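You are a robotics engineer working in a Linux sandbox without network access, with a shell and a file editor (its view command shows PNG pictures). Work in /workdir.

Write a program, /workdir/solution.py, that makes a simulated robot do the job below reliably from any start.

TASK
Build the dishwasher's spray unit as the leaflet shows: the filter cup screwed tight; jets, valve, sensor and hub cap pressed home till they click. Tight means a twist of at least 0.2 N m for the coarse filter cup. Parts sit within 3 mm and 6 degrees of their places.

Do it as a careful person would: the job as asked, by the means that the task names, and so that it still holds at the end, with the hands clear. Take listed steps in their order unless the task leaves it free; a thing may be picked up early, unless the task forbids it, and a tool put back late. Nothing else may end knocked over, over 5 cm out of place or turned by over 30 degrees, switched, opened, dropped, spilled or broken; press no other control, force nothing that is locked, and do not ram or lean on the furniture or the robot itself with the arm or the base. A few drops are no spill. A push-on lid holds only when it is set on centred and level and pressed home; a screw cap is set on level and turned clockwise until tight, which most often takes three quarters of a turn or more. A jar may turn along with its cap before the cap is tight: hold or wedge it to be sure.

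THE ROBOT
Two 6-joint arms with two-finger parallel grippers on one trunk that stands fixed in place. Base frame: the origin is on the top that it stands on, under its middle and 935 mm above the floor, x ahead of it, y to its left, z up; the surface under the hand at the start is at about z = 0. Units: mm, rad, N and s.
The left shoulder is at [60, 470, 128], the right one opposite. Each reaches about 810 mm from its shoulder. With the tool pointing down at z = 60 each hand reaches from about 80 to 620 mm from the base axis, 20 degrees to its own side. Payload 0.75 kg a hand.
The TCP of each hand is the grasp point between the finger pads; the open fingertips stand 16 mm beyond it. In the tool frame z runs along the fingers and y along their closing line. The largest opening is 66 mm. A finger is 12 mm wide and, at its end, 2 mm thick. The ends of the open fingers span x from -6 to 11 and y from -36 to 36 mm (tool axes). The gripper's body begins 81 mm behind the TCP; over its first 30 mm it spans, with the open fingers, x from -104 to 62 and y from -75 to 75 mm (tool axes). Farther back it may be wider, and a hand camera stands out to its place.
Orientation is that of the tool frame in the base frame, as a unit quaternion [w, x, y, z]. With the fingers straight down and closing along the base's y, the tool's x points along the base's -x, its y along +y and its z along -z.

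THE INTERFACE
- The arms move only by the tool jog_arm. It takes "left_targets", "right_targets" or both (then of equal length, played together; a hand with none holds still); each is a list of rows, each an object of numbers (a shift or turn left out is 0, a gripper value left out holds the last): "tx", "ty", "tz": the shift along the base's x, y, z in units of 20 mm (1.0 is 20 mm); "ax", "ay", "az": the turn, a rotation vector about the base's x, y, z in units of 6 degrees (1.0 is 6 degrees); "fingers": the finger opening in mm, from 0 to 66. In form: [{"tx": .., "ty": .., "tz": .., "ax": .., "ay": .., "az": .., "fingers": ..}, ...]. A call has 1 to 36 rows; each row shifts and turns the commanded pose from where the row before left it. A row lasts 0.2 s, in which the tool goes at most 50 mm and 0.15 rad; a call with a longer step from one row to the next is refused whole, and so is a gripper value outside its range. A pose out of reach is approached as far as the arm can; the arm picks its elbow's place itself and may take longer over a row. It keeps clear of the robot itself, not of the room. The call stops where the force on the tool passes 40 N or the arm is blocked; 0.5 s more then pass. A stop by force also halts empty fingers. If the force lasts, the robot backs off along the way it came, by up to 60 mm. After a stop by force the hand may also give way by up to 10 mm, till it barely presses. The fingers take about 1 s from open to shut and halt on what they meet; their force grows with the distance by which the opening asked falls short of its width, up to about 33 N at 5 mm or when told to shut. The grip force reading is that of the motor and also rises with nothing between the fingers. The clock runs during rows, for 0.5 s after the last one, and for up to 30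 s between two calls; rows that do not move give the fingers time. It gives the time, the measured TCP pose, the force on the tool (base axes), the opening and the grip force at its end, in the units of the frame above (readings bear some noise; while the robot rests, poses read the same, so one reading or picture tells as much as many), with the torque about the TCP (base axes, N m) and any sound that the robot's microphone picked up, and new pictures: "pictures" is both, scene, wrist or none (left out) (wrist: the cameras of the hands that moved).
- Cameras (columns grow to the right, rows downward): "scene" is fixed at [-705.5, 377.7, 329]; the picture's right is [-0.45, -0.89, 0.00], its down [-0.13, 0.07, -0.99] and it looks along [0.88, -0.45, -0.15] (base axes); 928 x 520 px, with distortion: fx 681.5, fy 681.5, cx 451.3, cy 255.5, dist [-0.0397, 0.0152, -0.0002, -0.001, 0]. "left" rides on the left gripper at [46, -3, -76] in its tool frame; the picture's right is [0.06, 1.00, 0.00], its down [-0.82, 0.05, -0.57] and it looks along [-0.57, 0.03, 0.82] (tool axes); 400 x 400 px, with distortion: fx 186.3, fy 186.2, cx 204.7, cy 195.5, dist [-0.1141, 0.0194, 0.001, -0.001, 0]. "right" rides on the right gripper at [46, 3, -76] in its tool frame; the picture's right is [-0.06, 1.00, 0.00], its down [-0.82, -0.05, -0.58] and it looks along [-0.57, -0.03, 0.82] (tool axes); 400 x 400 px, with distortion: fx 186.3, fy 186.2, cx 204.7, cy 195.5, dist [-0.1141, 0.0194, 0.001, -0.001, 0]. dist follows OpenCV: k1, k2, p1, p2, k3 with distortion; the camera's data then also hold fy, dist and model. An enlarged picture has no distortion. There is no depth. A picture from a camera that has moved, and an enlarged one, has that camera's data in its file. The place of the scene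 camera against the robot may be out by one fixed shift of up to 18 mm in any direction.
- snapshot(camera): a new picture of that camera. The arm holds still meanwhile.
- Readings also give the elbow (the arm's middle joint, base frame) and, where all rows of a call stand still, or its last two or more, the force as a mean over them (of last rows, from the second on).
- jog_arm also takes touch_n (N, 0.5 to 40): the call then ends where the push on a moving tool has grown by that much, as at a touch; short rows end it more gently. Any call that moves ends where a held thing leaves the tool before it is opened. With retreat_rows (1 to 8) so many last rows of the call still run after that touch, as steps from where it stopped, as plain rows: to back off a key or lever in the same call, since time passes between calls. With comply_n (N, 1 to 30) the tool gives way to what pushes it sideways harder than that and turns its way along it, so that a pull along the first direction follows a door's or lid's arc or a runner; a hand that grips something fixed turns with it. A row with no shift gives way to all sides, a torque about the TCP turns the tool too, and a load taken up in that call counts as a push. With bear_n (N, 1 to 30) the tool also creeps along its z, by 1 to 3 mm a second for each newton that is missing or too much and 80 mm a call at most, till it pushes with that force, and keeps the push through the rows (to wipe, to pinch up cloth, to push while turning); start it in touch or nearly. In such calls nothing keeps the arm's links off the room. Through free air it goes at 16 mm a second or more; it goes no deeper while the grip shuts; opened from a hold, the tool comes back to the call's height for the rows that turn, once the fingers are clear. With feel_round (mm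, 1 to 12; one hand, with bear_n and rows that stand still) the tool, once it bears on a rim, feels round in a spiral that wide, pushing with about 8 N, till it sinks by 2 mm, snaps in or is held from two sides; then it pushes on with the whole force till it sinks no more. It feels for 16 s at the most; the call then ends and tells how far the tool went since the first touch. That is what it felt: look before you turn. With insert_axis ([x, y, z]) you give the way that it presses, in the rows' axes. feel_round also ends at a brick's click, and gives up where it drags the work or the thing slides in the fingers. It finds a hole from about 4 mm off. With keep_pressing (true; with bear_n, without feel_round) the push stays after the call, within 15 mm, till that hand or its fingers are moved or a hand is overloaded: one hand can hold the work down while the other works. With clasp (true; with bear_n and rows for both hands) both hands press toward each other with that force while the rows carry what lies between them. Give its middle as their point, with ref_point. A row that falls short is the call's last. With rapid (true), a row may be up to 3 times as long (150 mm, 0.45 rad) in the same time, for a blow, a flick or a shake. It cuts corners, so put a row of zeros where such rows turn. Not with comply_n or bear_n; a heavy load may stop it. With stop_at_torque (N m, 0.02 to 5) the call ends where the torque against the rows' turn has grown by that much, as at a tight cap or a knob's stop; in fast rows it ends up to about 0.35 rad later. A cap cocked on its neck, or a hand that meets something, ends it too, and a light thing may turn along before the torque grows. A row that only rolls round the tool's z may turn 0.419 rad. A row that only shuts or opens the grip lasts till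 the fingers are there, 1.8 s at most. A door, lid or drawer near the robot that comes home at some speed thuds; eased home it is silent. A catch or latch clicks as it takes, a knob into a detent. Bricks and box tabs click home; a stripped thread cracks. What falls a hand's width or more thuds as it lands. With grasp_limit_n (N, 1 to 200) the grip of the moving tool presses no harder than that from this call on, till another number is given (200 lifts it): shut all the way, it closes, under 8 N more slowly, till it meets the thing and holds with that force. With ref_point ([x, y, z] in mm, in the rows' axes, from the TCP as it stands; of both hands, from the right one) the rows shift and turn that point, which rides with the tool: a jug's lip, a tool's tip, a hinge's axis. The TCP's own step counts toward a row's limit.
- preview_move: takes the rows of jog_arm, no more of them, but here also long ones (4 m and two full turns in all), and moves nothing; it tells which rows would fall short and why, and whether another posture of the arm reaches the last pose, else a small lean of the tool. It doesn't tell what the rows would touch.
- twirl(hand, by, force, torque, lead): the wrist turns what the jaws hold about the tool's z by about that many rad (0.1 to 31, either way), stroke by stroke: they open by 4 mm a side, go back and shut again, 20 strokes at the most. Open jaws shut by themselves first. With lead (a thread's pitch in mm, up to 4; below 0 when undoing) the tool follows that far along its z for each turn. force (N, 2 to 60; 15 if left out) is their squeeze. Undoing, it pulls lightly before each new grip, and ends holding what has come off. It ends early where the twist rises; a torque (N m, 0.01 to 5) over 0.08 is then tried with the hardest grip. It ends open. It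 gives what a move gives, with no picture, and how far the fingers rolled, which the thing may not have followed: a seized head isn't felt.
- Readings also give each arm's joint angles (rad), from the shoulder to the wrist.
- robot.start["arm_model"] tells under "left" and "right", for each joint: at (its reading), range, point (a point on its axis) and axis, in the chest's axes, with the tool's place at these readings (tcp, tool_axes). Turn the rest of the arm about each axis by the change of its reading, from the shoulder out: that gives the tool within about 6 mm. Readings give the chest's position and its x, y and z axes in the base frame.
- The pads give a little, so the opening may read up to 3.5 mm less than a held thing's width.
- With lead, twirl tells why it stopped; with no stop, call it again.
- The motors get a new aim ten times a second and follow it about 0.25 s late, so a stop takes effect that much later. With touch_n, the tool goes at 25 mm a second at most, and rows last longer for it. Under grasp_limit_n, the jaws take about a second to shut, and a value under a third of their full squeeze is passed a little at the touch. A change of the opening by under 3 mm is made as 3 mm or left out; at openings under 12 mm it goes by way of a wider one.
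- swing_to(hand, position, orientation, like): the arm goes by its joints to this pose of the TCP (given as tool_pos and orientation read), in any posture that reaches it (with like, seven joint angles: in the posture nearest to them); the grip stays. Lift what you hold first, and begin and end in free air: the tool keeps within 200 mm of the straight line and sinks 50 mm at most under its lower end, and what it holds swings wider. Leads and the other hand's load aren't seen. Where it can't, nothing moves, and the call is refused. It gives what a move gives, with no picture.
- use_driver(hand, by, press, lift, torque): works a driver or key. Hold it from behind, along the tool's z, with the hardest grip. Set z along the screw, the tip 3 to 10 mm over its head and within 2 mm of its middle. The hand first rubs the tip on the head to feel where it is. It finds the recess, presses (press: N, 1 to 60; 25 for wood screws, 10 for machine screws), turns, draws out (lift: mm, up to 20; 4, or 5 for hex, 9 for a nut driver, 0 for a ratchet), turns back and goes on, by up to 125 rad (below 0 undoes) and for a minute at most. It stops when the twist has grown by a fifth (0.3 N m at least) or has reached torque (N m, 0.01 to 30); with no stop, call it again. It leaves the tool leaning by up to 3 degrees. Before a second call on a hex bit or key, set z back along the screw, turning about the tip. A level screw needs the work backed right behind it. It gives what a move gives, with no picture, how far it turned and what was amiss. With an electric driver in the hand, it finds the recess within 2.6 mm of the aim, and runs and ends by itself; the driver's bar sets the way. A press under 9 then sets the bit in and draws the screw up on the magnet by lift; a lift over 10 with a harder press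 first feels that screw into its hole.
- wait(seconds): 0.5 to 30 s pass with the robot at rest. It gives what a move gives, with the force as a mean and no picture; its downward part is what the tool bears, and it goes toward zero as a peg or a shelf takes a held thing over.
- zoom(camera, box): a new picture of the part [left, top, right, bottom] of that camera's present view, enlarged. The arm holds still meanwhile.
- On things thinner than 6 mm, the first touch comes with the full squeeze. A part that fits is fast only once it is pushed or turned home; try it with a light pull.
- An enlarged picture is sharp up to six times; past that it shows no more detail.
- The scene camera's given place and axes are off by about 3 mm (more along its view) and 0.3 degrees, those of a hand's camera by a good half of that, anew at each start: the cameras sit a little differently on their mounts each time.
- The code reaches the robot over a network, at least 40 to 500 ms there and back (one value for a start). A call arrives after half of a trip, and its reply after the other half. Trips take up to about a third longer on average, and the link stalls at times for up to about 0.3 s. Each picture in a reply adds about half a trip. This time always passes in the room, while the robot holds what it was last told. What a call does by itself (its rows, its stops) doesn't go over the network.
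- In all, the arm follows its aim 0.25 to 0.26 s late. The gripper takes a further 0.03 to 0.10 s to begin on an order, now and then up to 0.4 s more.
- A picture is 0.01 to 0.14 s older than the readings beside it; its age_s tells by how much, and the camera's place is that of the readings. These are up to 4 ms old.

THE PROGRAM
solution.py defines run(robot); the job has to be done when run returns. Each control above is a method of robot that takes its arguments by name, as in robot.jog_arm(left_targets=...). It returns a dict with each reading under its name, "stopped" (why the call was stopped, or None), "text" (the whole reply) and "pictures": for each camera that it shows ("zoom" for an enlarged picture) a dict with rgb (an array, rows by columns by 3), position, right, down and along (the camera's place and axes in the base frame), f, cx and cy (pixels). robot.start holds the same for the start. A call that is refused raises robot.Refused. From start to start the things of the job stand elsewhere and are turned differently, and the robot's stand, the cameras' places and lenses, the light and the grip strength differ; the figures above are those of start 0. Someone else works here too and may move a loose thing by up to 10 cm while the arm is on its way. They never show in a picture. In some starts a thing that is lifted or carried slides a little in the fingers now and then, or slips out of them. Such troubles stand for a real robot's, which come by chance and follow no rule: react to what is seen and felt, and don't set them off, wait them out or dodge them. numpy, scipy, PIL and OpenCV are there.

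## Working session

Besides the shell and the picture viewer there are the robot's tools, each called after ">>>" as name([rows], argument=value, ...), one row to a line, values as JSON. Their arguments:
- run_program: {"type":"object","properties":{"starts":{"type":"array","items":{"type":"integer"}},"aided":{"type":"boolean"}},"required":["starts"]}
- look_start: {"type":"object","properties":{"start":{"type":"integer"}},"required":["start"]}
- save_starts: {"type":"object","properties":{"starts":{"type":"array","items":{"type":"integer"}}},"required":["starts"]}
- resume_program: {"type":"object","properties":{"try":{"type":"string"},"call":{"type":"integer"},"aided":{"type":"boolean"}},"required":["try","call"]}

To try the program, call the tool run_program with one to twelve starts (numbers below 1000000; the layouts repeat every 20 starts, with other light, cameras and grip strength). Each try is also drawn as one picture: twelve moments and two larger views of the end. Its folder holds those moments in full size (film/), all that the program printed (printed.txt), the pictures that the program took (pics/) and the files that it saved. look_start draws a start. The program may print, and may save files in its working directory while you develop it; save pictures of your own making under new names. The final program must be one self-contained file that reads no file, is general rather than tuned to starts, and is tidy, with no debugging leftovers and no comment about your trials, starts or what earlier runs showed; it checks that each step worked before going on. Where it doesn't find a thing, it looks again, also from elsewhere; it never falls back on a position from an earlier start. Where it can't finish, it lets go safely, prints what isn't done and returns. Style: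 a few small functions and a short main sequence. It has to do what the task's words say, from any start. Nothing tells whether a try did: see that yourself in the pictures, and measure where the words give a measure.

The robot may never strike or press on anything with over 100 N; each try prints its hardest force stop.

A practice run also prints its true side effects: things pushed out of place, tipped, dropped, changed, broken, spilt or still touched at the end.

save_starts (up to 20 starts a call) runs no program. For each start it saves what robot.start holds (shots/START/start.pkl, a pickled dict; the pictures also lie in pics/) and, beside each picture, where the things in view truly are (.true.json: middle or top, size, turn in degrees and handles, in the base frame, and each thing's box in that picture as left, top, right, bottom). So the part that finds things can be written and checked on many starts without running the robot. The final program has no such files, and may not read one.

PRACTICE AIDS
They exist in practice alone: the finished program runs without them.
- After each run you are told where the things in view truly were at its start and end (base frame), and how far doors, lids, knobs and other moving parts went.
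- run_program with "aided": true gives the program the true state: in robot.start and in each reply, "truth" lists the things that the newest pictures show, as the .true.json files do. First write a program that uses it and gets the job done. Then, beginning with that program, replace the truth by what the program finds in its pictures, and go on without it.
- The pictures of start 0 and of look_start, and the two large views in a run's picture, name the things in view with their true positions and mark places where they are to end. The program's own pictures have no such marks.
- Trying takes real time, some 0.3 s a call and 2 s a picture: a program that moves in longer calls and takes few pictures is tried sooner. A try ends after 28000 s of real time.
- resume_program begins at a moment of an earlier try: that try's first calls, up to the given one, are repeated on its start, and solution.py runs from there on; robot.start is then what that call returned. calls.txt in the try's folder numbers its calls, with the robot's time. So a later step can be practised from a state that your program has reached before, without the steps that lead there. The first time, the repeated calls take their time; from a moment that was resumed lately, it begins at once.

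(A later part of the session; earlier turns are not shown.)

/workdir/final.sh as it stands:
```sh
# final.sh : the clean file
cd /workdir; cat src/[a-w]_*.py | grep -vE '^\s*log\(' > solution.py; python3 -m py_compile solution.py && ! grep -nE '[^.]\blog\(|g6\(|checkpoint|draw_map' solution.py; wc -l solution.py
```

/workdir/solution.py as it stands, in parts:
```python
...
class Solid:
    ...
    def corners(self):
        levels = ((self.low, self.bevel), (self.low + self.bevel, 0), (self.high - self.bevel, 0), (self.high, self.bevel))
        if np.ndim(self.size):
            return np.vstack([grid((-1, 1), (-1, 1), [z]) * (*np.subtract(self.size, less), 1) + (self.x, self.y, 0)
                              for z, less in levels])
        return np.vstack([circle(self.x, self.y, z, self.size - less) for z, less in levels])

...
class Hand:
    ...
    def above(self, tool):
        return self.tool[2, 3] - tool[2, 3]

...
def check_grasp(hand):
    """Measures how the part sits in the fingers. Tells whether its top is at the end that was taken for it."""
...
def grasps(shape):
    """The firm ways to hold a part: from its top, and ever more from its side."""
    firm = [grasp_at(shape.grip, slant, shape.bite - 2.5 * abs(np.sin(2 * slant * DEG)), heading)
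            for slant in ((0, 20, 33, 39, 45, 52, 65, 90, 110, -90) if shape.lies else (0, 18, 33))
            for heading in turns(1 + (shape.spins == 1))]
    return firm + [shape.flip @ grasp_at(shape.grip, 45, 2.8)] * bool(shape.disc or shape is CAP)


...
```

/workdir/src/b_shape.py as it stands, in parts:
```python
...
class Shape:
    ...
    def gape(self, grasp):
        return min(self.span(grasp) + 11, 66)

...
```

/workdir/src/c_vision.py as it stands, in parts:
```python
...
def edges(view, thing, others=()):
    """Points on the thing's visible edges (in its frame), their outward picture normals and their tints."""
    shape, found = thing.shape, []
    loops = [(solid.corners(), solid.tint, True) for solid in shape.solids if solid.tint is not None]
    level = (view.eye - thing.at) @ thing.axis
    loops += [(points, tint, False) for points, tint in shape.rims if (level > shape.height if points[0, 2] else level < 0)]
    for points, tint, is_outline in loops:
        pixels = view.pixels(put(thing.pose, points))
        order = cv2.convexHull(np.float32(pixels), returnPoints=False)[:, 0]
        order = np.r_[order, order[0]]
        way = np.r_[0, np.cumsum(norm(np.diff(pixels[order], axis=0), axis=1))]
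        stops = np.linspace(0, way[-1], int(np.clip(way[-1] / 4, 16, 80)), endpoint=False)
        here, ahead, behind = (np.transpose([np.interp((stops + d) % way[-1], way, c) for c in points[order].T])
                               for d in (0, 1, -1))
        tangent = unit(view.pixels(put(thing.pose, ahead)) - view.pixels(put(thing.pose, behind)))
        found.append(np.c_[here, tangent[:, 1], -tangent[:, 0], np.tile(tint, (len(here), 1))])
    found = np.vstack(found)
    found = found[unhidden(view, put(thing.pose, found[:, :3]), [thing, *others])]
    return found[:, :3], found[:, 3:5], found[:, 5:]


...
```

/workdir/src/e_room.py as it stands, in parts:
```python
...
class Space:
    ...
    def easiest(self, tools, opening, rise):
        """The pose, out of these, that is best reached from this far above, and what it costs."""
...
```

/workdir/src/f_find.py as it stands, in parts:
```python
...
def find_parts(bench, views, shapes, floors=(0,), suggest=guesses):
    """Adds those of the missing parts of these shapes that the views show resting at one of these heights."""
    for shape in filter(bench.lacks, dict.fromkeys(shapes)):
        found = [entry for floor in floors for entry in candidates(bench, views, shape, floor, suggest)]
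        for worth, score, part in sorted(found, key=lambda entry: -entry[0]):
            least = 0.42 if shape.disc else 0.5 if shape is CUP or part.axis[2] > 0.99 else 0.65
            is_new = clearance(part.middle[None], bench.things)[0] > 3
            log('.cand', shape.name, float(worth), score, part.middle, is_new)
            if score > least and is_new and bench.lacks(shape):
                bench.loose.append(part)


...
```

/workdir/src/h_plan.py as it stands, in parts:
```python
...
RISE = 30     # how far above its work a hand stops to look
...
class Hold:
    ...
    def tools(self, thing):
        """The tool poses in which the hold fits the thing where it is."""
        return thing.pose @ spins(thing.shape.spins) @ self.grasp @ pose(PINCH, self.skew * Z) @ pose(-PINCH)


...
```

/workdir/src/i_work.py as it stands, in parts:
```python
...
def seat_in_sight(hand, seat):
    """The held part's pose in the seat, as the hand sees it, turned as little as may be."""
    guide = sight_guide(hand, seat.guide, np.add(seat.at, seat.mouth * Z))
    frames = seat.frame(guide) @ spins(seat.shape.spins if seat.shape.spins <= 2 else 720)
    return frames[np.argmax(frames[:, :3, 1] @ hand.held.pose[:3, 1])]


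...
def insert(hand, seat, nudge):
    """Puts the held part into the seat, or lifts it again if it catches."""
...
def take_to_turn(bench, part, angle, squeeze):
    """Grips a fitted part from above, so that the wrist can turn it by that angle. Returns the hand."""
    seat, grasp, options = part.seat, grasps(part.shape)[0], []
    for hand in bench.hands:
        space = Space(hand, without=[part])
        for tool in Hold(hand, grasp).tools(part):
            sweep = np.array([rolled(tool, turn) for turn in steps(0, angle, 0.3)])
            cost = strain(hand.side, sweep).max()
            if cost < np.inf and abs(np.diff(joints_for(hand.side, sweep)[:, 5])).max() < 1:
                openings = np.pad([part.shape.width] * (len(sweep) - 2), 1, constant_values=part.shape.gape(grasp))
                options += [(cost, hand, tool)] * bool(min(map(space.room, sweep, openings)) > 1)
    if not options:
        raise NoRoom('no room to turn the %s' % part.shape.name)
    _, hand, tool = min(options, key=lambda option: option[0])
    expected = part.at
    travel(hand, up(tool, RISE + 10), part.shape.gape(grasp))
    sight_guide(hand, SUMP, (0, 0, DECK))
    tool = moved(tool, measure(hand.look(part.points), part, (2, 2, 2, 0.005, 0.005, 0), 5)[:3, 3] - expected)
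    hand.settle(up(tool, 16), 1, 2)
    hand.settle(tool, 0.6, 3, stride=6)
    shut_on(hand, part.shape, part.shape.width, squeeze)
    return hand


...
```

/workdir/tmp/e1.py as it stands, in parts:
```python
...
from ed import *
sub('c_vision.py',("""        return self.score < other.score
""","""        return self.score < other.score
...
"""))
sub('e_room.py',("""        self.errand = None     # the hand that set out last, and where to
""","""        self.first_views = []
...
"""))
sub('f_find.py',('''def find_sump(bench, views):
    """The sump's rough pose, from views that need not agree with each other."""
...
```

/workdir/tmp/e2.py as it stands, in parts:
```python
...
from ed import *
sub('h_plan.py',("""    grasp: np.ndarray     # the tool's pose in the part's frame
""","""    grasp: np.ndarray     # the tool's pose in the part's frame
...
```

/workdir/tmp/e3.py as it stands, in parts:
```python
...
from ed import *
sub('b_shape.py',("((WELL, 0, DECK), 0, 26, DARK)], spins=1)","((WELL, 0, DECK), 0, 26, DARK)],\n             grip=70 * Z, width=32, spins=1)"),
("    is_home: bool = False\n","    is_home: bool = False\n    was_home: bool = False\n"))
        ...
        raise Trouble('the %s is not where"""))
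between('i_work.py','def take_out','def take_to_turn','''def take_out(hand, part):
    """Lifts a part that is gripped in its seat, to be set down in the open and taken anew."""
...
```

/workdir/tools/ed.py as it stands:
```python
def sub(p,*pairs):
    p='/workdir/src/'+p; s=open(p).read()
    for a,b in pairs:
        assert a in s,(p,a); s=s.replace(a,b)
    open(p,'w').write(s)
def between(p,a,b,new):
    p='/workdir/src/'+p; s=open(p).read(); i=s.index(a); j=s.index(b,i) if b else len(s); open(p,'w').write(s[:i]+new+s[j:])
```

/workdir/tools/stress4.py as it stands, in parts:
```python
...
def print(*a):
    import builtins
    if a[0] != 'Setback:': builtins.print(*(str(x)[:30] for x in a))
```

View /workdir/tmp/a.png

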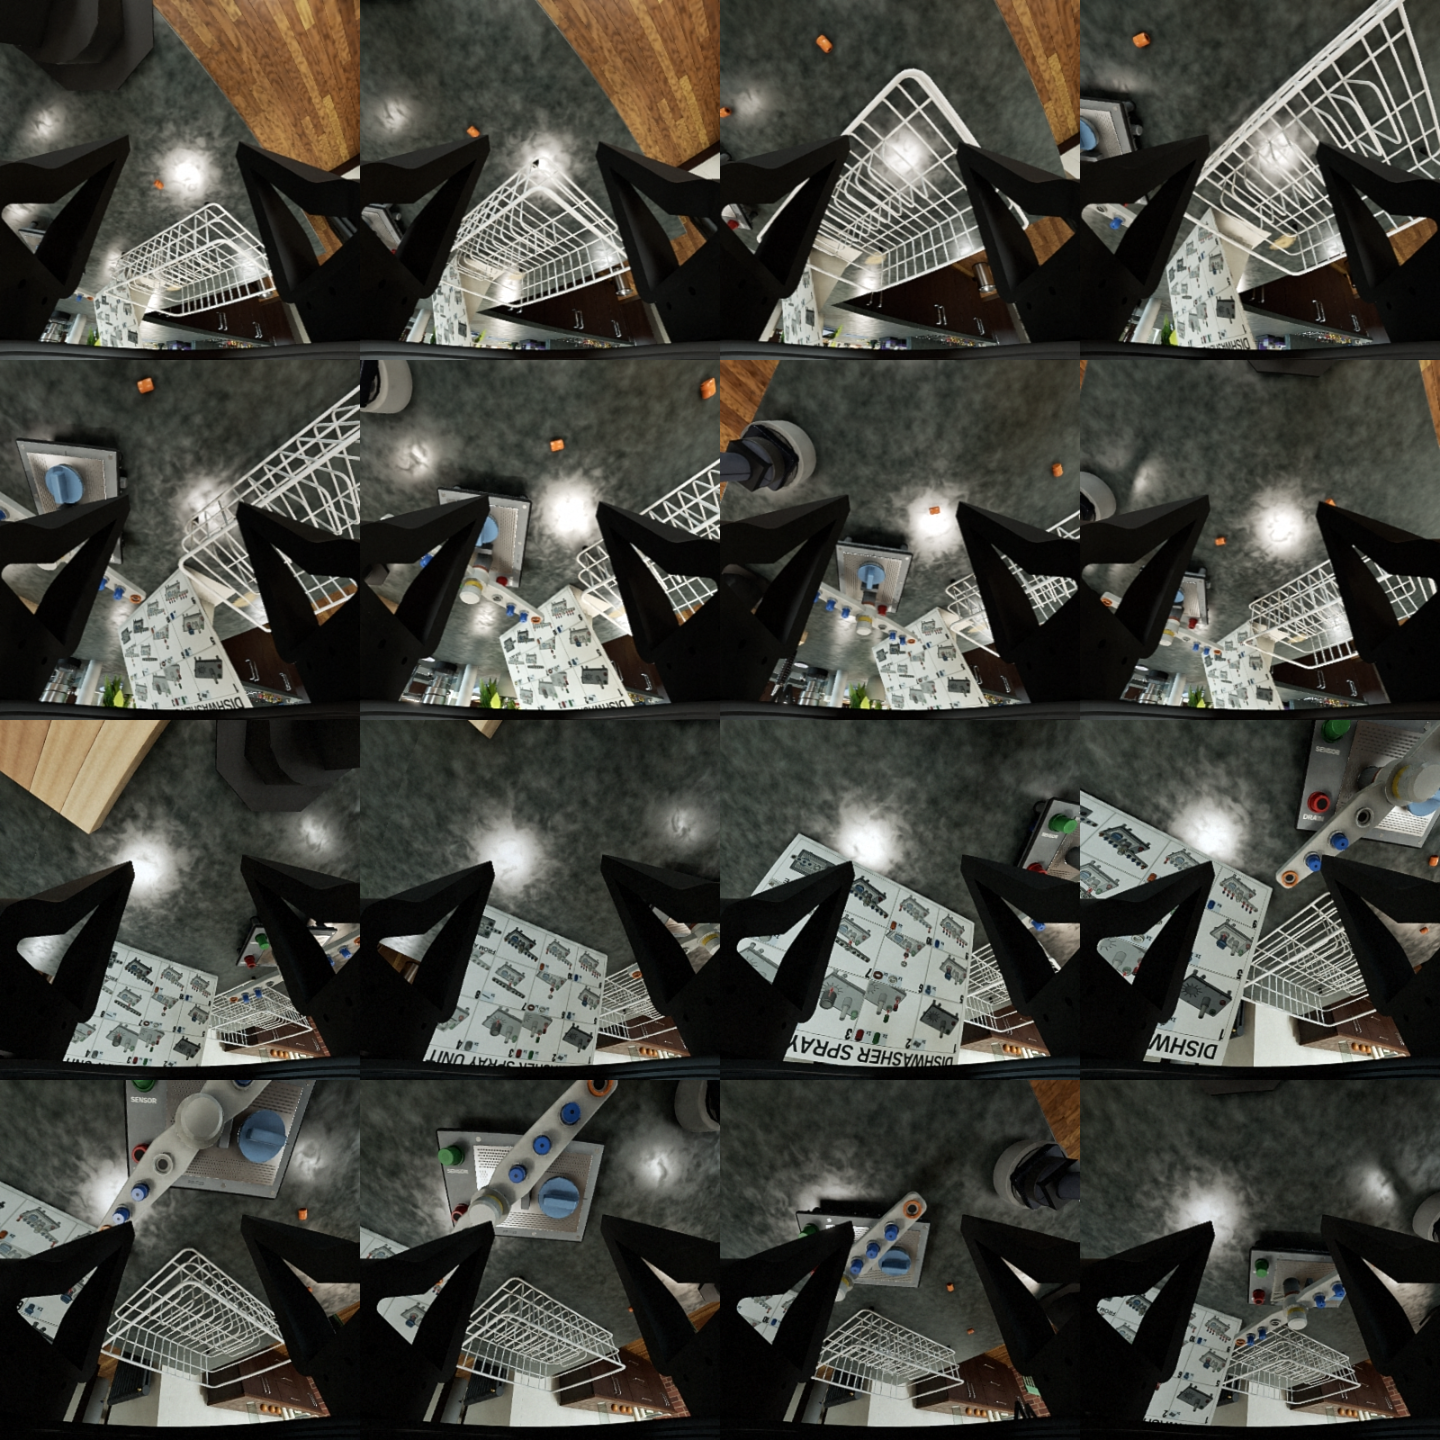

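```bash
cd /workdir; bash final.sh; cat > tools/lint.py <<'E'
import ast,re
src=open('/workdir/solution.py').read(); tree=ast.parse(src)
for f in ast.walk(tree):
    if isinstance(f,ast.FunctionDef):
        st={n.id for n in ast.walk(f) if isinstance(n,ast.Name) and isinstance(n.ctx,ast.Store)}|{a.arg for a in f.args.args}
        ld={n.id for n in ast.walk(f) if isinstance(n,ast.Name) and isinstance(n.ctx,ast.Load)}
        if st-ld-{'_','self'}: print('unused in',f.name,st-ld-{'_','self'})
        if f.end_lineno-f.lineno>24: print('long',f.name,f.end_lineno-f.lineno+1)
names=[n.name for n in ast.walk(tree) if isinstance(n,(ast.FunctionDef,ast.ClassDef))]+[t.id for n in tree.body if isinstance(n,ast.Assign) for x in n.targets for t in ast.walk(x) if isinstance(t,ast.Name)]+[a.asname or a.name for n in tree.body if isinstance(n,(ast.Import,ast.ImportFrom)) for a in n.names]
print('once',[n for n in names if len(re.findall(r'\b%s\b'%n,src))<2 and not n.startswith('__')])
print('wide',[(i,len(l)) for i,l in enumerate(src.splitlines(),1) if len(l)>130])
E
python3 tools/lint.py; grep -nE '\bopen\(|pickle|truth|import os|sleep' solution.py
```

```text
1863 solution.py
unused in edges {'is_outline'}
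unused in find_parts {'worth'}
long plan 28
unused in take_to_turn {'seat'}
once ['run']
wide [(221, 132), (798, 132), (1326, 133), (1499, 133)]
```

```bash
cd /workdir; python3 - <<'E'
import sys; sys.path.insert(0,'tools')
from ed import *
sub('c_vision.py',("""    loops = [(solid.corners(), solid.tint, True) for solid in shape.solids if solid.tint is not None]
""","""    loops = [(solid.corners(), solid.tint) for solid in shape.solids if solid.tint is not None]
"""),("[(points, tint, False) for points","[(points, tint) for points"),("for points, tint, is_outline in loops","for points, tint in loops"))
sub('f_find.py',("for worth, score, part in sorted","for _, score, part in sorted"),("float(worth)","float(_)"))
sub('i_work.py',("seat, grasp, options = part.seat, grasps(part.shape)[0], []","grasp, options = grasps(part.shape)[0], []"))
E
bash final.sh; sed -n '221p;798p;1326p;1499p' solution.py; python3 tools/lint.py | tail -1
```

```text
1863 solution.py
    hinge: np.ndarray = None                      # the line through the fingers that pushed it last, about which it may have tipped
            strains += 4 * (norm((tools - mishap)[:, :2, 3], axis=1) < 25) * (norm((tools - mishap)[:, :3, :3], axis=(1, 2)) < 0.25)
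        if any(space.easiest(Hold(hand, grasp).tools(place), part.shape.gape(grasp), RISE)[1] < 2.5 for grasp in grasps(part.shape)):
        return hand.above(start) < -1.5 and check_grasp(hand) and norm(seat_in_sight(hand, seat)[:3, 3] - part.at) < seat.mouth - 1.5
wide [(221, 132), (798, 132), (1326, 133), (1499, 133)]
```

```bash
cd /workdir; python3 - <<'E'
import sys; sys.path.insert(0,'tools')
from ed import *
sub('b_shape.py',("# the line through the fingers that pushed it last, about which it may have tipped","# the line between the last fingers on it, about which it may have tipped"))
sub('e_room.py',("""            strains += 4 * (norm((tools - mishap)[:, :2, 3], axis=1) < 25) * (norm((tools - mishap)[:, :3, :3], axis=(1, 2)) < 0.25)
""","""            apart = tools - mishap
            strains += 4 * (norm(apart[:, :2, 3], axis=1) < 25) * (norm(apart[:, :3, :3], axis=(1, 2)) < 0.25)
"""))
sub('h_plan.py',("""        if any(space.easiest(Hold(hand, grasp).tools(place), part.shape.gape(grasp), RISE)[1] < 2.5 for grasp in grasps(part.shape)):
            return True
""","""        for grasp in grasps(part.shape):
            if space.easiest(Hold(hand, grasp).tools(place), part.shape.gape(grasp), RISE)[1] < 2.5:
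                return True
"""))
sub('i_work.py',("""        return hand.above(start) < -1.5 and check_grasp(hand) and norm(seat_in_sight(hand, seat)[:3, 3] - part.at) < seat.mouth - 1.5
""","""        has_sunk = hand.above(start) < -1.5
        return has_sunk and check_grasp(hand) and norm(seat_in_sight(hand, seat)[:3, 3] - part.at) < seat.mouth - 1.5
"""))
E
bash final.sh; python3 tools/lint.py; cp solution.py old/final_v2.py; rm -rf old/src_v12; cp -r src old/src_v12; printf '%s\n' 031_start48 031_start50 | REPLAY=1 xargs -P2 -n1 timeout 560 python3 tools/fake.py; cmp solution.py old/final_v2.py && echo same
```

```text
1866 solution.py
long plan 28
once ['run']
wide []
The spray unit is built.
Setback: no clear way for the left hand
The spray unit is built.
same
```

>>> run_program(starts=[136,137,138,139,140,141,142,143,144,145,146,147])

```text
start 136: the program ran to its end; ended at 2236 s after 961 calls; force stops 0; side effects: none; picture: runs/053_start136/film.png
truly, at the start (base frame, mm): dishwasher sump middle [250.0, -99.0, 67.0], turned -101.0 degrees; fine filter tube middle [398.0, -200.0, 23.0], turned -72.0 degrees; flat strainer middle [376.0, -472.0, 10.0], turned -87.0 degrees; hub seal middle [382.0, 192.0, 4.0], turned -66.0 degrees; bearing ring middle [270.0, -292.0, 5.0], turned 105.0 degrees; bare spray arm middle [503.0, -278.0, 9.0], turned -89.0 degrees; thrust ring middle [427.0, -75.0, 4.0], turned -98.0 degrees; drain check valve middle [220.0, 97.0, 12.0], turned -97.0 degrees; water sensor middle [348.0, 67.0, 10.0], turned 12.0 degrees; coarse filter cup middle [239.0, -370.0, 26.0], turned 88.0 degrees; wash jet middle [300.0, 94.0, 7.0], turned -175.0 degrees; wash jet middle [343.0, 373.0, 7.0], turned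 121.0 degrees; wash jet middle [226.0, 205.0, 7.0], turned 89.0 degrees; drive jet middle [305.0, 220.0, 7.0], turned -86.0 degrees; wash jet middle [356.0, 317.0, 7.0], turned 60.0 degrees; wash jet middle [317.0, 170.0, 7.0], turned -53.0 degrees
truly, at the end (base frame, mm): dishwasher sump middle [250.0, -100.0, 67.0], turned -101.0 degrees; fine filter tube middle [242.0, -156.0, 35.0], turned -59.0 degrees; flat strainer middle [250.0, -117.0, 55.0], turned -102.0 degrees; bare spray arm middle [258.0, -76.0, 109.0], turned -99.0 degrees; thrust ring middle [258.0, -76.0, 122.0], turned 118.0 degrees; drain check valve middle [236.0, -6.0, 57.0], turned -110.0 degrees; water sensor middle [316.0, -23.0, 59.0], turned 79.0 degrees; coarse filter cup middle [242.0, -157.0, 47.0], turned -84.0 degrees; wash jet middle [251.0, -125.0, 122.0], turned 0.0 degrees; wash jet middle [272.0, 8.0, 123.0], turned -169.0 degrees; drive jet middle [234.0, -229.0, 122.0], turned -25.0 degrees; wash jet middle [277.0, 43.0, 123.0], turned -156.0 degrees; drive jet middle [283.0, 77.0, 123.0], turned 59.0 degrees; hub cap middle [258.0, -76.0, 135.0], turned -146.0 degrees; spray unit leaflet middle [647.0, -305.0, 133.0], turned -91.0 degrees; dish rack middle [600.0, 200.0, 62.0], turned 90.0 degrees
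truly, parts that move: island plate cabinet top drawer slides from 0 (shut) to 450 (open) mm: 0 at the start, 0 to 0 on the way, 0 at the end; island pot cabinet upper drawer slides from 0 (shut) to 450 (open) mm: 0 at the start, 0 to 0 on the way, 0 at the end
Setback: no way to take the spray arm to its place
Setback: no way to take the spray arm to its place
Setback: the wash jet does not get to its place
The spray unit is built.

start 137: the program ran to its end; ended at 2246 s after 934 calls; force stops 0; side effects: none; picture: runs/053_start137/film.png
truly, at the start (base frame, mm): dishwasher sump middle [269.0, -121.0, 67.0], turned -75.0 degrees; fine filter tube middle [299.0, -302.0, 23.0], turned -68.0 degrees; flat strainer middle [397.0, -462.0, 10.0], turned 178.0 degrees; hub seal middle [392.0, 43.0, 4.0], turned -176.0 degrees; bearing ring middle [249.0, -469.0, 5.0], turned -88.0 degrees; bare spray arm middle [495.0, -204.0, 9.0], turned -85.0 degrees; thrust ring middle [335.0, 44.0, 4.0], turned 4.0 degrees; drain check valve middle [229.0, 120.0, 12.0], turned -74.0 degrees; water sensor middle [282.0, 61.0, 10.0], turned -134.0 degrees; coarse filter cup middle [243.0, -394.0, 35.0], turned -67.0 degrees; wash jet middle [266.0, 127.0, 7.0], turned 0.0 degrees; wash jet middle [260.0, 330.0, 7.0], turned 119.0 degrees; wash jet middle [166.0, 46.0, 7.0], turned 101.0 degrees; drive jet middle [372.0, 94.0, 7.0], turned 151.0 degrees; wash jet middle [245.0, 173.0, 7.0], turned 60.0 degrees; wash jet middle [396.0, 144.0, 7.0], turned 60.0 degrees
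truly, at the end (base frame, mm): dishwasher sump middle [269.0, -121.0, 67.0], turned -75.0 degrees; fine filter tube middle [286.0, -175.0, 35.0], turned -53.0 degrees; flat strainer middle [276.0, -136.0, 55.0], turned -76.0 degrees; bare spray arm middle [266.0, -96.0, 109.0], turned -75.0 degrees; thrust ring middle [266.0, -96.0, 122.0], turned 44.0 degrees; water sensor middle [294.0, -23.0, 59.0], turned 166.0 degrees; coarse filter cup middle [286.0, -176.0, 47.0], turned -44.0 degrees; wash jet middle [253.0, -47.0, 123.0], turned 96.0 degrees; wash jet middle [288.0, -178.0, 123.0], turned -95.0 degrees; wash jet middle [297.0, -212.0, 123.0], turned -28.0 degrees; drive jet middle [225.0, 54.0, 123.0], turned -123.0 degrees; wash jet middle [243.0, -14.0, 123.0], turned 42.0 degrees; wash jet middle [279.0, -144.0, 123.0], turned -8.0 degrees; drive jet middle [306.0, -245.0, 123.0], turned -26.0 degrees; hub cap middle [266.0, -96.0, 135.0], turned 103.0 degrees; dish rack middle [600.0, 200.0, 62.0], turned 90.0 degrees
truly, parts that move: island plate cabinet top drawer slides from 0 (shut) to 450 (open) mm: 0 at the start, 0 to 0 on the way, 0 at the end; island pot cabinet upper drawer slides from 0 (shut) to 450 (open) mm: 0 at the start, 0 to 0 on the way, 0 at the end
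Setback: the filter tube is not where it was
The spray unit is built.

start 138: the program ran to its end; ended at 2106 s after 987 calls; force stops 0; side effects: none; picture: runs/053_start138/film.png
truly, at the start (base frame, mm): dishwasher sump middle [254.0, -106.0, 67.0], turned 94.0 degrees; fine filter tube middle [429.0, -207.0, 23.0], turned -168.0 degrees; flat strainer middle [394.0, -451.0, 10.0], turned -81.0 degrees; hub seal middle [248.0, 184.0, 4.0], turned 30.0 degrees; bearing ring middle [449.0, -327.0, 5.0], turned 101.0 degrees; bare spray arm middle [527.0, -232.0, 9.0], turned -85.0 degrees; thrust ring middle [288.0, -269.0, 4.0], turned -133.0 degrees; drain check valve middle [225.0, 118.0, 12.0], turned -84.0 degrees; water sensor middle [368.0, 170.0, 10.0], turned 63.0 degrees; coarse filter cup middle [237.0, -423.0, 35.0], turned -88.0 degrees; wash jet middle [414.0, 319.0, 7.0], turned -62.0 degrees; wash jet middle [405.0, -15.0, 7.0], turned -178.0 degrees; wash jet middle [391.0, 56.0, 7.0], turned -37.0 degrees; drive jet middle [306.0, 158.0, 7.0], turned -1.0 degrees; wash jet middle [379.0, 251.0, 7.0], turned -56.0 degrees; wash jet middle [318.0, 47.0, 7.0], turned 104.0 degrees
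truly, at the end (base frame, mm): dishwasher sump middle [253.0, -106.0, 67.0], turned 95.0 degrees; fine filter tube middle [244.0, -49.0, 35.0], turned -138.0 degrees; flat strainer middle [248.0, -89.0, 55.0], turned 95.0 degrees; bare spray arm middle [251.0, -131.0, 109.0], turned -83.0 degrees; thrust ring middle [251.0, -131.0, 122.0], turned -129.0 degrees; drain check valve middle [293.0, -192.0, 57.0], turned 82.0 degrees; water sensor middle [211.0, -199.0, 59.0], turned 128.0 degrees; coarse filter cup middle [244.0, -49.0, 47.0], turned 24.0 degrees; wash jet middle [240.0, -47.0, 122.0], turned -163.0 degrees; wash jet middle [236.0, -12.0, 122.0], turned 41.0 degrees; wash jet middle [245.0, -82.0, 123.0], turned 152.0 degrees; drive jet middle [231.0, 22.0, 122.0], turned -168.0 degrees; wash jet middle [262.0, -216.0, 123.0], turned -27.0 degrees; wash jet middle [267.0, -250.0, 123.0], turned -50.0 degrees; wash jet middle [258.0, -181.0, 123.0], turned -41.0 degrees; drive jet middle [271.0, -285.0, 123.0], turned 63.0 degrees
Setback: the filter cup is not as it was in the fingers
Setback: stopped in row 5 (left hand): the held thing left the tool; the commanded pose is now the measured one
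The spray unit is built.

start 139: the program ran to its end; ended at 2197 s after 1004 calls; force stops 0; side effects: none; picture: runs/053_start139/film.png
truly, at the start (base frame, mm): dishwasher sump middle [300.0, -115.0, 67.0], turned -90.0 degrees; fine filter tube middle [257.0, -278.0, 23.0], turned 152.0 degrees; flat strainer middle [393.0, -428.0, 10.0], turned -85.0 degrees; hub seal middle [396.0, 284.0, 4.0], turned 57.0 degrees; bearing ring middle [293.0, -452.0, 5.0], turned -84.0 degrees; bare spray arm middle [511.0, -212.0, 9.0], turned -94.0 degrees; thrust ring middle [419.0, -176.0, 4.0], turned -102.0 degrees; drain check valve middle [225.0, 67.0, 12.0], turned -112.0 degrees; water sensor middle [253.0, 234.0, 10.0], turned 115.0 degrees; coarse filter cup middle [231.0, -344.0, 26.0], turned 117.0 degrees; wash jet middle [164.0, -106.0, 7.0], turned -163.0 degrees; wash jet middle [342.0, 187.0, 7.0], turned 113.0 degrees; wash jet middle [363.0, 344.0, 7.0], turned -154.0 degrees; drive jet middle [359.0, 34.0, 7.0], turned 2.0 degrees; wash jet middle [335.0, 134.0, 7.0], turned -108.0 degrees; wash jet middle [412.0, 193.0, 7.0], turned -42.0 degrees
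truly, at the end (base frame, mm): dishwasher sump middle [302.0, -114.0, 67.0], turned -93.0 degrees; fine filter tube middle [302.0, -172.0, 35.0], turned 148.0 degrees; flat strainer middle [304.0, -131.0, 55.0], turned -93.0 degrees; hub seal middle [307.0, -90.0, 86.0], turned -58.0 degrees; bearing ring middle [307.0, -90.0, 95.0], turned -20.0 degrees; bare spray arm middle [307.0, -90.0, 109.0], turned -94.0 degrees; thrust ring middle [307.0, -90.0, 122.0], turned -43.0 degrees; drain check valve middle [275.0, -24.0, 57.0], turned -116.0 degrees; water sensor middle [357.0, -28.0, 59.0], turned 166.0 degrees; coarse filter cup middle [302.0, -171.0, 47.0], turned -45.0 degrees; wash jet middle [298.0, -210.0, 122.0], turned 80.0 degrees; wash jet middle [316.0, 30.0, 123.0], turned 163.0 degrees; wash jet middle [303.0, -140.0, 122.0], turned -168.0 degrees; drive jet middle [296.0, -244.0, 122.0], turned -15.0 degrees; wash jet middle [311.0, -40.0, 123.0], turned -168.0 degrees; wash jet middle [313.0, -5.0, 123.0], turned -149.0 degrees
Setback: the sump is not seen well enough
The spray unit is built.

start 140: the program ran to its end; ended at 2201 s after 1043 calls; force stops 0; side effects: none; picture: runs/053_start140/film.png
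truly, at the start (base frame, mm): dishwasher sump middle [299.0, -115.0, 67.0], turned -90.0 degrees; fine filter tube middle [248.0, -315.0, 23.0], turned -54.0 degrees; flat strainer middle [395.0, -461.0, 10.0], turned -94.0 degrees; hub seal middle [365.0, 116.0, 4.0], turned 113.0 degrees; bearing ring middle [234.0, -484.0, 5.0], turned -91.0 degrees; bare spray arm middle [502.0, -278.0, 9.0], turned -89.0 degrees; thrust ring middle [425.0, -157.0, 4.0], turned -156.0 degrees; drain check valve middle [221.0, 86.0, 12.0], turned -88.0 degrees; water sensor middle [265.0, 218.0, 10.0], turned 98.0 degrees; coarse filter cup middle [248.0, -417.0, 26.0], turned -49.0 degrees; wash jet middle [112.0, -98.0, 7.0], turned 74.0 degrees; wash jet middle [304.0, 330.0, 7.0], turned 71.0 degrees; wash jet middle [366.0, 53.0, 7.0], turned -7.0 degrees; drive jet middle [293.0, 36.0, 7.0], turned -87.0 degrees; wash jet middle [365.0, 199.0, 7.0], turned -37.0 degrees; wash jet middle [262.0, 76.0, 7.0], turned -105.0 degrees
truly, at the end (base frame, mm): dishwasher sump middle [299.0, -115.0, 67.0], turned -90.0 degrees; fine filter tube middle [303.0, -172.0, 35.0], turned -55.0 degrees; flat strainer middle [303.0, -133.0, 55.0], turned -90.0 degrees; bare spray arm middle [303.0, -89.0, 109.0], turned -90.0 degrees; thrust ring middle [303.0, -89.0, 122.0], turned -112.0 degrees; drain check valve middle [267.0, -26.0, 57.0], turned -88.0 degrees; water sensor middle [349.0, -26.0, 59.0], turned 169.0 degrees; coarse filter cup middle [303.0, -172.0, 47.0], turned -77.0 degrees; wash jet middle [302.0, -209.0, 123.0], turned 89.0 degrees; wash jet middle [303.0, -39.0, 123.0], turned -178.0 degrees; wash jet middle [302.0, -139.0, 123.0], turned -157.0 degrees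; drive jet middle [302.0, -244.0, 123.0], turned 33.0 degrees; wash jet middle [302.0, -174.0, 123.0], turned 143.0 degrees; wash jet middle [303.0, 31.0, 123.0], turned 61.0 degrees; wash jet middle [303.0, -4.0, 123.0], turned 169.0 degrees; drive jet middle [303.0, 66.0, 123.0], turned 36.0 degrees
Setback: the wash jet is not where it was
Setback: no way to take the spray arm to its place
Setback: no way to take the spray arm to its place
Setback: no way to take the spray arm to its place
The spray unit is built.

start 141: the program ran to its end; ended at 1921 s after 916 calls; force stops 0; side effects: none; picture: runs/053_start141/film.png
truly, at the start (base frame, mm): dishwasher sump middle [252.0, -54.0, 67.0], turned -178.0 degrees; fine filter tube middle [410.0, -244.0, 23.0], turned -7.0 degrees; flat strainer middle [392.0, -444.0, 10.0], turned -89.0 degrees; hub seal middle [402.0, -65.0, 4.0], turned -161.0 degrees; bearing ring middle [238.0, -473.0, 5.0], turned -75.0 degrees; bare spray arm middle [503.0, -229.0, 9.0], turned -88.0 degrees; thrust ring middle [245.0, -202.0, 4.0], turned -140.0 degrees; drain check valve middle [220.0, 76.0, 12.0], turned -95.0 degrees; water sensor middle [317.0, 127.0, 10.0], turned 142.0 degrees; coarse filter cup middle [259.0, -327.0, 26.0], turned 80.0 degrees; wash jet middle [66.0, 32.0, 7.0], turned -75.0 degrees; wash jet middle [387.0, 63.0, 7.0], turned 77.0 degrees; wash jet middle [182.0, 125.0, 7.0], turned 135.0 degrees; drive jet middle [296.0, 57.0, 7.0], turned 160.0 degrees; wash jet middle [380.0, 206.0, 7.0], turned -58.0 degrees; wash jet middle [372.0, 148.0, 7.0], turned 143.0 degrees
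truly, at the end (base frame, mm): dishwasher sump middle [251.0, -55.0, 67.0], turned -177.0 degrees; fine filter tube middle [194.0, -61.0, 35.0], turned 19.0 degrees; flat strainer middle [233.0, -58.0, 55.0], turned -177.0 degrees; hub seal middle [276.0, -58.0, 86.0], turned -91.0 degrees; bearing ring middle [276.0, -57.0, 95.0], turned 86.0 degrees; bare spray arm middle [276.0, -58.0, 109.0], turned -179.0 degrees; thrust ring middle [276.0, -58.0, 122.0], turned -114.0 degrees; drain check valve middle [338.0, -18.0, 57.0], turned 65.0 degrees; water sensor middle [342.0, -100.0, 59.0], turned -69.0 degrees; coarse filter cup middle [194.0, -62.0, 47.0], turned 147.0 degrees; wash jet middle [361.0, -56.0, 123.0], turned 122.0 degrees; wash jet middle [191.0, -60.0, 122.0], turned 85.0 degrees; wash jet middle [396.0, -55.0, 123.0], turned -66.0 degrees; drive jet middle [431.0, -54.0, 123.0], turned 135.0 degrees; wash jet middle [326.0, -57.0, 123.0], turned 83.0 degrees; wash jet middle [156.0, -60.0, 122.0], turned 58.0 degrees
Setback: the left hand did not arrive
Setback: the left hand did not arrive
Setback: the spray arm is not where it was
The spray unit is built.

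start 142: the program ran to its end; ended at 1982 s after 891 calls; force stops 0; side effects: none; picture: runs/053_start142/film.png
truly, at the start (base frame, mm): dishwasher sump middle [253.0, -112.0, 67.0], turned -135.0 degrees; fine filter tube middle [257.0, -306.0, 23.0], turned -59.0 degrees; flat strainer middle [394.0, -422.0, 10.0], turned -91.0 degrees; hub seal middle [366.0, 104.0, 4.0], turned -3.0 degrees; bearing ring middle [243.0, -487.0, 5.0], turned -92.0 degrees; bare spray arm middle [499.0, -222.0, 9.0], turned -89.0 degrees; thrust ring middle [496.0, -468.0, 4.0], turned 159.0 degrees; drain check valve middle [228.0, 69.0, 12.0], turned -97.0 degrees; water sensor middle [431.0, -135.0, 10.0], turned -44.0 degrees; coarse filter cup middle [287.0, -403.0, 35.0], turned -90.0 degrees; wash jet middle [256.0, 174.0, 7.0], turned -62.0 degrees; wash jet middle [352.0, 323.0, 7.0], turned -7.0 degrees; wash jet middle [122.0, 295.0, 7.0], turned -153.0 degrees; drive jet middle [356.0, 154.0, 7.0], turned 82.0 degrees; wash jet middle [274.0, 360.0, 7.0], turned 5.0 degrees; wash jet middle [275.0, 103.0, 7.0], turned 48.0 degrees
truly, at the end (base frame, mm): dishwasher sump middle [253.0, -112.0, 67.0], turned -135.0 degrees; fine filter tube middle [216.0, -155.0, 35.0], turned -37.0 degrees; flat strainer middle [245.0, -126.0, 55.0], turned -135.0 degrees; hub seal middle [273.0, -97.0, 86.0], turned -72.0 degrees; bearing ring middle [273.0, -96.0, 95.0], turned -93.0 degrees; bare spray arm middle [273.0, -96.0, 109.0], turned -136.0 degrees; thrust ring middle [273.0, -96.0, 122.0], turned 91.0 degrees; drain check valve middle [293.0, -26.0, 57.0], turned -98.0 degrees; water sensor middle [351.0, -83.0, 59.0], turned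 -48.0 degrees; coarse filter cup middle [216.0, -155.0, 47.0], turned -75.0 degrees; wash jet middle [334.0, -37.0, 123.0], turned 171.0 degrees; wash jet middle [212.0, -155.0, 122.0], turned 150.0 degrees; wash jet middle [186.0, -179.0, 122.0], turned -32.0 degrees; drive jet middle [161.0, -203.0, 122.0], turned 103.0 degrees; wash jet middle [237.0, -131.0, 123.0], turned 113.0 degrees; wash jet middle [360.0, -13.0, 123.0], turned 179.0 degrees
The spray unit is built.

start 143: the program ran to its end; ended at 2363 s after 1017 calls; force stops 0; side effects: none; picture: runs/053_start143/film.png
truly, at the start (base frame, mm): dishwasher sump middle [294.0, -103.0, 67.0], turned 127.0 degrees; fine filter tube middle [236.0, -299.0, 23.0], turned 176.0 degrees; flat strainer middle [389.0, -432.0, 10.0], turned -87.0 degrees; hub seal middle [252.0, 237.0, 4.0], turned 28.0 degrees; bearing ring middle [230.0, -397.0, 5.0], turned -81.0 degrees; bare spray arm middle [493.0, -230.0, 9.0], turned -91.0 degrees; thrust ring middle [311.0, -285.0, 4.0], turned -99.0 degrees; drain check valve middle [230.0, 63.0, 12.0], turned -95.0 degrees; water sensor middle [303.0, 141.0, 10.0], turned 40.0 degrees; coarse filter cup middle [417.0, -307.0, 26.0], turned -81.0 degrees; wash jet middle [454.0, -33.0, 7.0], turned -9.0 degrees; wash jet middle [351.0, 157.0, 7.0], turned 60.0 degrees; wash jet middle [275.0, 314.0, 7.0], turned 7.0 degrees; drive jet middle [254.0, 115.0, 7.0], turned -118.0 degrees; wash jet middle [399.0, 61.0, 7.0], turned -83.0 degrees; wash jet middle [307.0, 183.0, 7.0], turned 0.0 degrees
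truly, at the end (base frame, mm): dishwasher sump middle [299.0, -100.0, 67.0], turned 123.0 degrees; fine filter tube middle [266.0, -54.0, 35.0], turned -151.0 degrees; flat strainer middle [287.0, -86.0, 55.0], turned 122.0 degrees; hub seal middle [309.0, -123.0, 86.0], turned 171.0 degrees; bearing ring middle [309.0, -123.0, 95.0], turned -49.0 degrees; bare spray arm middle [310.0, -123.0, 109.0], turned -59.0 degrees; thrust ring middle [309.0, -123.0, 122.0], turned 113.0 degrees; drain check valve middle [374.0, -158.0, 57.0], turned -131.0 degrees; water sensor middle [305.0, -202.0, 59.0], turned 23.0 degrees; coarse filter cup middle [266.0, -54.0, 47.0], turned 117.0 degrees; wash jet middle [372.0, -225.0, 122.0], turned -25.0 degrees; wash jet middle [247.0, -20.0, 123.0], turned 166.0 degrees; wash jet middle [336.0, -166.0, 122.0], turned -23.0 degrees; drive jet middle [229.0, 10.0, 123.0], turned -165.0 degrees; wash jet middle [284.0, -80.0, 123.0], turned 90.0 degrees; wash jet middle [266.0, -50.0, 123.0], turned 52.0 degrees
Setback: the sump is not seen well enough
The spray unit is built.

start 144: the program ran to its end; ended at 1982 s after 848 calls; force stops 0; side effects: none; picture: runs/053_start144/film.png
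truly, at the start (base frame, mm): dishwasher sump middle [274.0, -114.0, 67.0], turned -89.0 degrees; fine filter tube middle [416.0, -303.0, 23.0], turned 115.0 degrees; flat strainer middle [406.0, -478.0, 10.0], turned -80.0 degrees; hub seal middle [336.0, 255.0, 4.0], turned 172.0 degrees; bearing ring middle [235.0, -463.0, 5.0], turned -86.0 degrees; bare spray arm middle [523.0, -258.0, 9.0], turned -91.0 degrees; thrust ring middle [346.0, -311.0, 4.0], turned 73.0 degrees; drain check valve middle [226.0, 105.0, 12.0], turned -76.0 degrees; water sensor middle [352.0, 73.0, 10.0], turned 177.0 degrees; coarse filter cup middle [265.0, -348.0, 26.0], turned 51.0 degrees; wash jet middle [462.0, -41.0, 7.0], turned 11.0 degrees; wash jet middle [306.0, 66.0, 7.0], turned 115.0 degrees; wash jet middle [275.0, 104.0, 7.0], turned -6.0 degrees; drive jet middle [304.0, 173.0, 7.0], turned 19.0 degrees; wash jet middle [343.0, 163.0, 7.0], turned 65.0 degrees; wash jet middle [457.0, -158.0, 7.0], turned 140.0 degrees
truly, at the end (base frame, mm): dishwasher sump middle [273.0, -115.0, 67.0], turned -89.0 degrees; fine filter tube middle [278.0, -171.0, 35.0], turned 139.0 degrees; flat strainer middle [277.0, -131.0, 55.0], turned -89.0 degrees; hub seal middle [275.0, -90.0, 86.0], turned 34.0 degrees; bearing ring middle [276.0, -90.0, 95.0], turned 52.0 degrees; bare spray arm middle [276.0, -90.0, 109.0], turned -87.0 degrees; thrust ring middle [276.0, -90.0, 122.0], turned 142.0 degrees; drain check valve middle [239.0, -27.0, 58.0], turned -75.0 degrees; water sensor middle [321.0, -25.0, 59.0], turned 171.0 degrees; coarse filter cup middle [277.0, -172.0, 47.0], turned -108.0 degrees; wash jet middle [282.0, -209.0, 123.0], turned 19.0 degrees; wash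 jet middle [278.0, -140.0, 123.0], turned 160.0 degrees; wash jet middle [271.0, -5.0, 123.0], turned 176.0 degrees; drive jet middle [268.0, 65.0, 123.0], turned 176.0 degrees; wash jet middle [269.0, 30.0, 123.0], turned 61.0 degrees; wash jet middle [280.0, -175.0, 123.0], turned 1.0 degrees
The spray unit is built.

start 145: the program ran to its end; ended at 2174 s after 926 calls; force stops 0; side effects: none; picture: runs/053_start145/film.png
truly, at the start (base frame, mm): dishwasher sump middle [289.0, -125.0, 67.0], turned -17.0 degrees; fine filter tube middle [277.0, -278.0, 23.0], turned -89.0 degrees; flat strainer middle [389.0, -432.0, 10.0], turned -87.0 degrees; hub seal middle [376.0, 69.0, 4.0], turned -6.0 degrees; bearing ring middle [233.0, -474.0, 5.0], turned -93.0 degrees; bare spray arm middle [495.0, -239.0, 9.0], turned -92.0 degrees; thrust ring middle [411.0, -287.0, 4.0], turned 108.0 degrees; drain check valve middle [229.0, 42.0, 12.0], turned -88.0 degrees; water sensor middle [283.0, 35.0, 10.0], turned 134.0 degrees; coarse filter cup middle [287.0, -383.0, 26.0], turned 15.0 degrees; wash jet middle [413.0, 13.0, 7.0], turned 112.0 degrees; wash jet middle [354.0, 142.0, 7.0], turned -108.0 degrees; wash jet middle [287.0, 186.0, 7.0], turned 77.0 degrees; drive jet middle [334.0, 325.0, 7.0], turned -169.0 degrees; wash jet middle [346.0, 228.0, 7.0], turned 124.0 degrees; wash jet middle [347.0, 188.0, 7.0], turned 119.0 degrees
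truly, at the end (base frame, mm): dishwasher sump middle [288.0, -128.0, 67.0], turned -18.0 degrees; fine filter tube middle [344.0, -141.0, 35.0], turned -107.0 degrees; flat strainer middle [306.0, -130.0, 55.0], turned -18.0 degrees; hub seal middle [265.0, -117.0, 86.0], turned -135.0 degrees; bearing ring middle [266.0, -117.0, 95.0], turned 0.0 degrees; bare spray arm middle [266.0, -116.0, 109.0], turned 160.0 degrees; thrust ring middle [266.0, -116.0, 122.0], turned 133.0 degrees; drain check valve middle [194.0, -131.0, 57.0], turned -105.0 degrees; water sensor middle [219.0, -53.0, 59.0], turned 62.0 degrees; coarse filter cup middle [344.0, -142.0, 47.0], turned -30.0 degrees; wash jet middle [153.0, -75.0, 123.0], turned 53.0 degrees; wash jet middle [186.0, -87.0, 123.0], turned 48.0 degrees; drive jet middle [411.0, -169.0, 122.0], turned -63.0 degrees; wash jet middle [345.0, -145.0, 123.0], turned -40.0 degrees; wash jet middle [219.0, -99.0, 123.0], turned 95.0 degrees; wash jet middle [378.0, -157.0, 122.0], turned -30.0 degrees
The spray unit is built.

start 146: the program ran to its end; ended at 1888 s after 891 calls; force stops 0; side effects: none; picture: runs/053_start146/film.png
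truly, at the start (base frame, mm): dishwasher sump middle [247.0, -92.0, 67.0], turned 43.0 degrees; fine filter tube middle [334.0, -267.0, 23.0], turned -87.0 degrees; flat strainer middle [384.0, -433.0, 10.0], turned -92.0 degrees; hub seal middle [309.0, 124.0, 4.0], turned 90.0 degrees; bearing ring middle [241.0, -468.0, 5.0], turned -67.0 degrees; bare spray arm middle [492.0, -198.0, 9.0], turned -91.0 degrees; thrust ring middle [429.0, -219.0, 4.0], turned 166.0 degrees; drain check valve middle [223.0, 87.0, 12.0], turned -89.0 degrees; water sensor middle [330.0, 198.0, 10.0], turned -123.0 degrees; coarse filter cup middle [245.0, -375.0, 26.0], turned 112.0 degrees; wash jet middle [307.0, 306.0, 7.0], turned 34.0 degrees; wash jet middle [407.0, 15.0, 7.0], turned 28.0 degrees; wash jet middle [385.0, 104.0, 7.0], turned 6.0 degrees; drive jet middle [263.0, 164.0, 7.0], turned 160.0 degrees; wash jet middle [265.0, 83.0, 7.0], turned 23.0 degrees; wash jet middle [406.0, -59.0, 7.0], turned -6.0 degrees
truly, at the end (base frame, mm): dishwasher sump middle [247.0, -92.0, 67.0], turned 43.0 degrees; fine filter tube middle [286.0, -51.0, 35.0], turned -68.0 degrees; flat strainer middle [257.0, -77.0, 55.0], turned 43.0 degrees; bare spray arm middle [226.0, -107.0, 109.0], turned -138.0 degrees; thrust ring middle [226.0, -107.0, 122.0], turned -176.0 degrees; drain check valve middle [204.0, -177.0, 58.0], turned 44.0 degrees; water sensor middle [148.0, -117.0, 59.0], turned 108.0 degrees; coarse filter cup middle [286.0, -51.0, 47.0], turned -5.0 degrees; wash jet middle [163.0, -164.0, 122.0], turned 18.0 degrees; wash jet middle [137.0, -188.0, 122.0], turned 87.0 degrees; wash jet middle [263.0, -74.0, 123.0], turned 50.0 degrees; drive jet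 middle [341.0, -3.0, 123.0], turned 101.0 degrees; wash jet middle [315.0, -27.0, 123.0], turned 72.0 degrees; wash jet middle [289.0, -50.0, 123.0], turned 141.0 degrees; wash jet middle [189.0, -141.0, 122.0], turned 118.0 degrees; drive jet middle [111.0, -211.0, 122.0], turned 139.0 degrees
The spray unit is built.

start 147: the program ran to its end; ended at 2124 s after 956 calls; force stops 0; side effects: none; picture: runs/053_start147/film.png
truly, at the start (base frame, mm): dishwasher sump middle [291.0, -112.0, 67.0], turned -89.0 degrees; fine filter tube middle [320.0, -272.0, 23.0], turned 104.0 degrees; flat strainer middle [423.0, -473.0, 10.0], turned -94.0 degrees; hub seal middle [357.0, 60.0, 4.0], turned -21.0 degrees; bearing ring middle [235.0, -466.0, 5.0], turned -100.0 degrees; bare spray arm middle [495.0, -205.0, 9.0], turned -91.0 degrees; thrust ring middle [412.0, -265.0, 4.0], turned -80.0 degrees; drain check valve middle [229.0, 87.0, 12.0], turned -96.0 degrees; water sensor middle [293.0, 100.0, 10.0], turned -64.0 degrees; coarse filter cup middle [226.0, -375.0, 26.0], turned 163.0 degrees; wash jet middle [98.0, -76.0, 7.0], turned 136.0 degrees; wash jet middle [314.0, 249.0, 7.0], turned -175.0 degrees; wash jet middle [300.0, 56.0, 7.0], turned 162.0 degrees; drive jet middle [379.0, 144.0, 7.0], turned -127.0 degrees; wash jet middle [322.0, 206.0, 7.0], turned -61.0 degrees; wash jet middle [324.0, 154.0, 7.0], turned 90.0 degrees
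truly, at the end (base frame, mm): dishwasher sump middle [289.0, -116.0, 67.0], turned -94.0 degrees; fine filter tube middle [289.0, -172.0, 35.0], turned 123.0 degrees; flat strainer middle [291.0, -133.0, 55.0], turned -94.0 degrees; hub seal middle [294.0, -92.0, 86.0], turned -159.0 degrees; bare spray arm middle [294.0, -92.0, 109.0], turned -93.0 degrees; thrust ring middle [294.0, -92.0, 122.0], turned -43.0 degrees; drain check valve middle [263.0, -25.0, 57.0], turned -100.0 degrees; water sensor middle [344.0, -31.0, 59.0], turned 154.0 degrees; coarse filter cup middle [288.0, -173.0, 47.0], turned -139.0 degrees; wash jet middle [287.0, -211.0, 123.0], turned -5.0 degrees; wash jet middle [297.0, -42.0, 123.0], turned -178.0 degrees; wash jet middle [289.0, -177.0, 123.0], turned 166.0 degrees; drive jet middle [285.0, -246.0, 123.0], turned 66.0 degrees; wash jet middle [299.0, -7.0, 123.0], turned -178.0 degrees; wash jet middle [301.0, 28.0, 123.0], turned -161.0 degrees; wash jet middle [291.0, -142.0, 123.0], turned -127.0 degrees
Setback: the sump is not seen well enough
The spray unit is built.
```

```bash
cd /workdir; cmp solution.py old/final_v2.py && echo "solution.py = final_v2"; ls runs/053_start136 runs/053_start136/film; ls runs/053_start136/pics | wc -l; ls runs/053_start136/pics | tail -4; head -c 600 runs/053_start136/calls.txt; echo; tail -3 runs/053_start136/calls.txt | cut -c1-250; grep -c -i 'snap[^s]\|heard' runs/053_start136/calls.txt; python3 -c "
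import cv2; print(cv2.imread('runs/053_start136/film.png').shape)"
```

```text
solution.py = final_v2
runs/053_start136:
calls.txt
film
film.png
pics
printed.txt
solution.py

runs/053_start136/film:
00_0s.png
01_46s.png
02_111s.png
03_200s.png
04_312s.png
05_491s.png
06_758s.png
07_988s.png
08_1229s.png
09_1460s.png
10_1811s.png
11_2236s.png
454
995_left.json
995_left.png
996_zoom.json
996_zoom.png
1 0.9 s jog_arm
2 1.8 s jog_arm
3 3.1 s jog_arm
4 4.1 s swing_to
5 7.7 s jog_arm
6 9.0 s jog_arm
7 9.9 s swing_to
8 12.9 s jog_arm
9 15.3 s jog_arm
10 15.5 s snapshot
11 18.2 s jog_arm
12 18.4 s snapshot
13 21.0 s jog_arm
14 21.2 s snapshot
15 24.1 s jog_arm
16 24.3 s snapshot
17 26.8 s jog_arm
18 27.0 s snapshot
19 29.4 s jog_arm
20 29.7 s snapshot
21 32.1 s jog_arm
22 32.4 s snapshot
23 35.2 s jog_arm
24 35.4 s snapshot
25 38.1 s jog_arm
26 40.5 s jog_arm
27 40.7 s snapshot
28 43.4 s jog_arm
29 43.6 s snapshot
30 46.2 s jog_arm
31 46.5 s snapshot
32 49.3 s jog_arm
33 49.5 s snapshot
34 52.1 
959 2231.1 s snapshot
960 2232.2 s jog_arm
961 2236.1 s jog_arm
0
(1000, 1280, 3)
```

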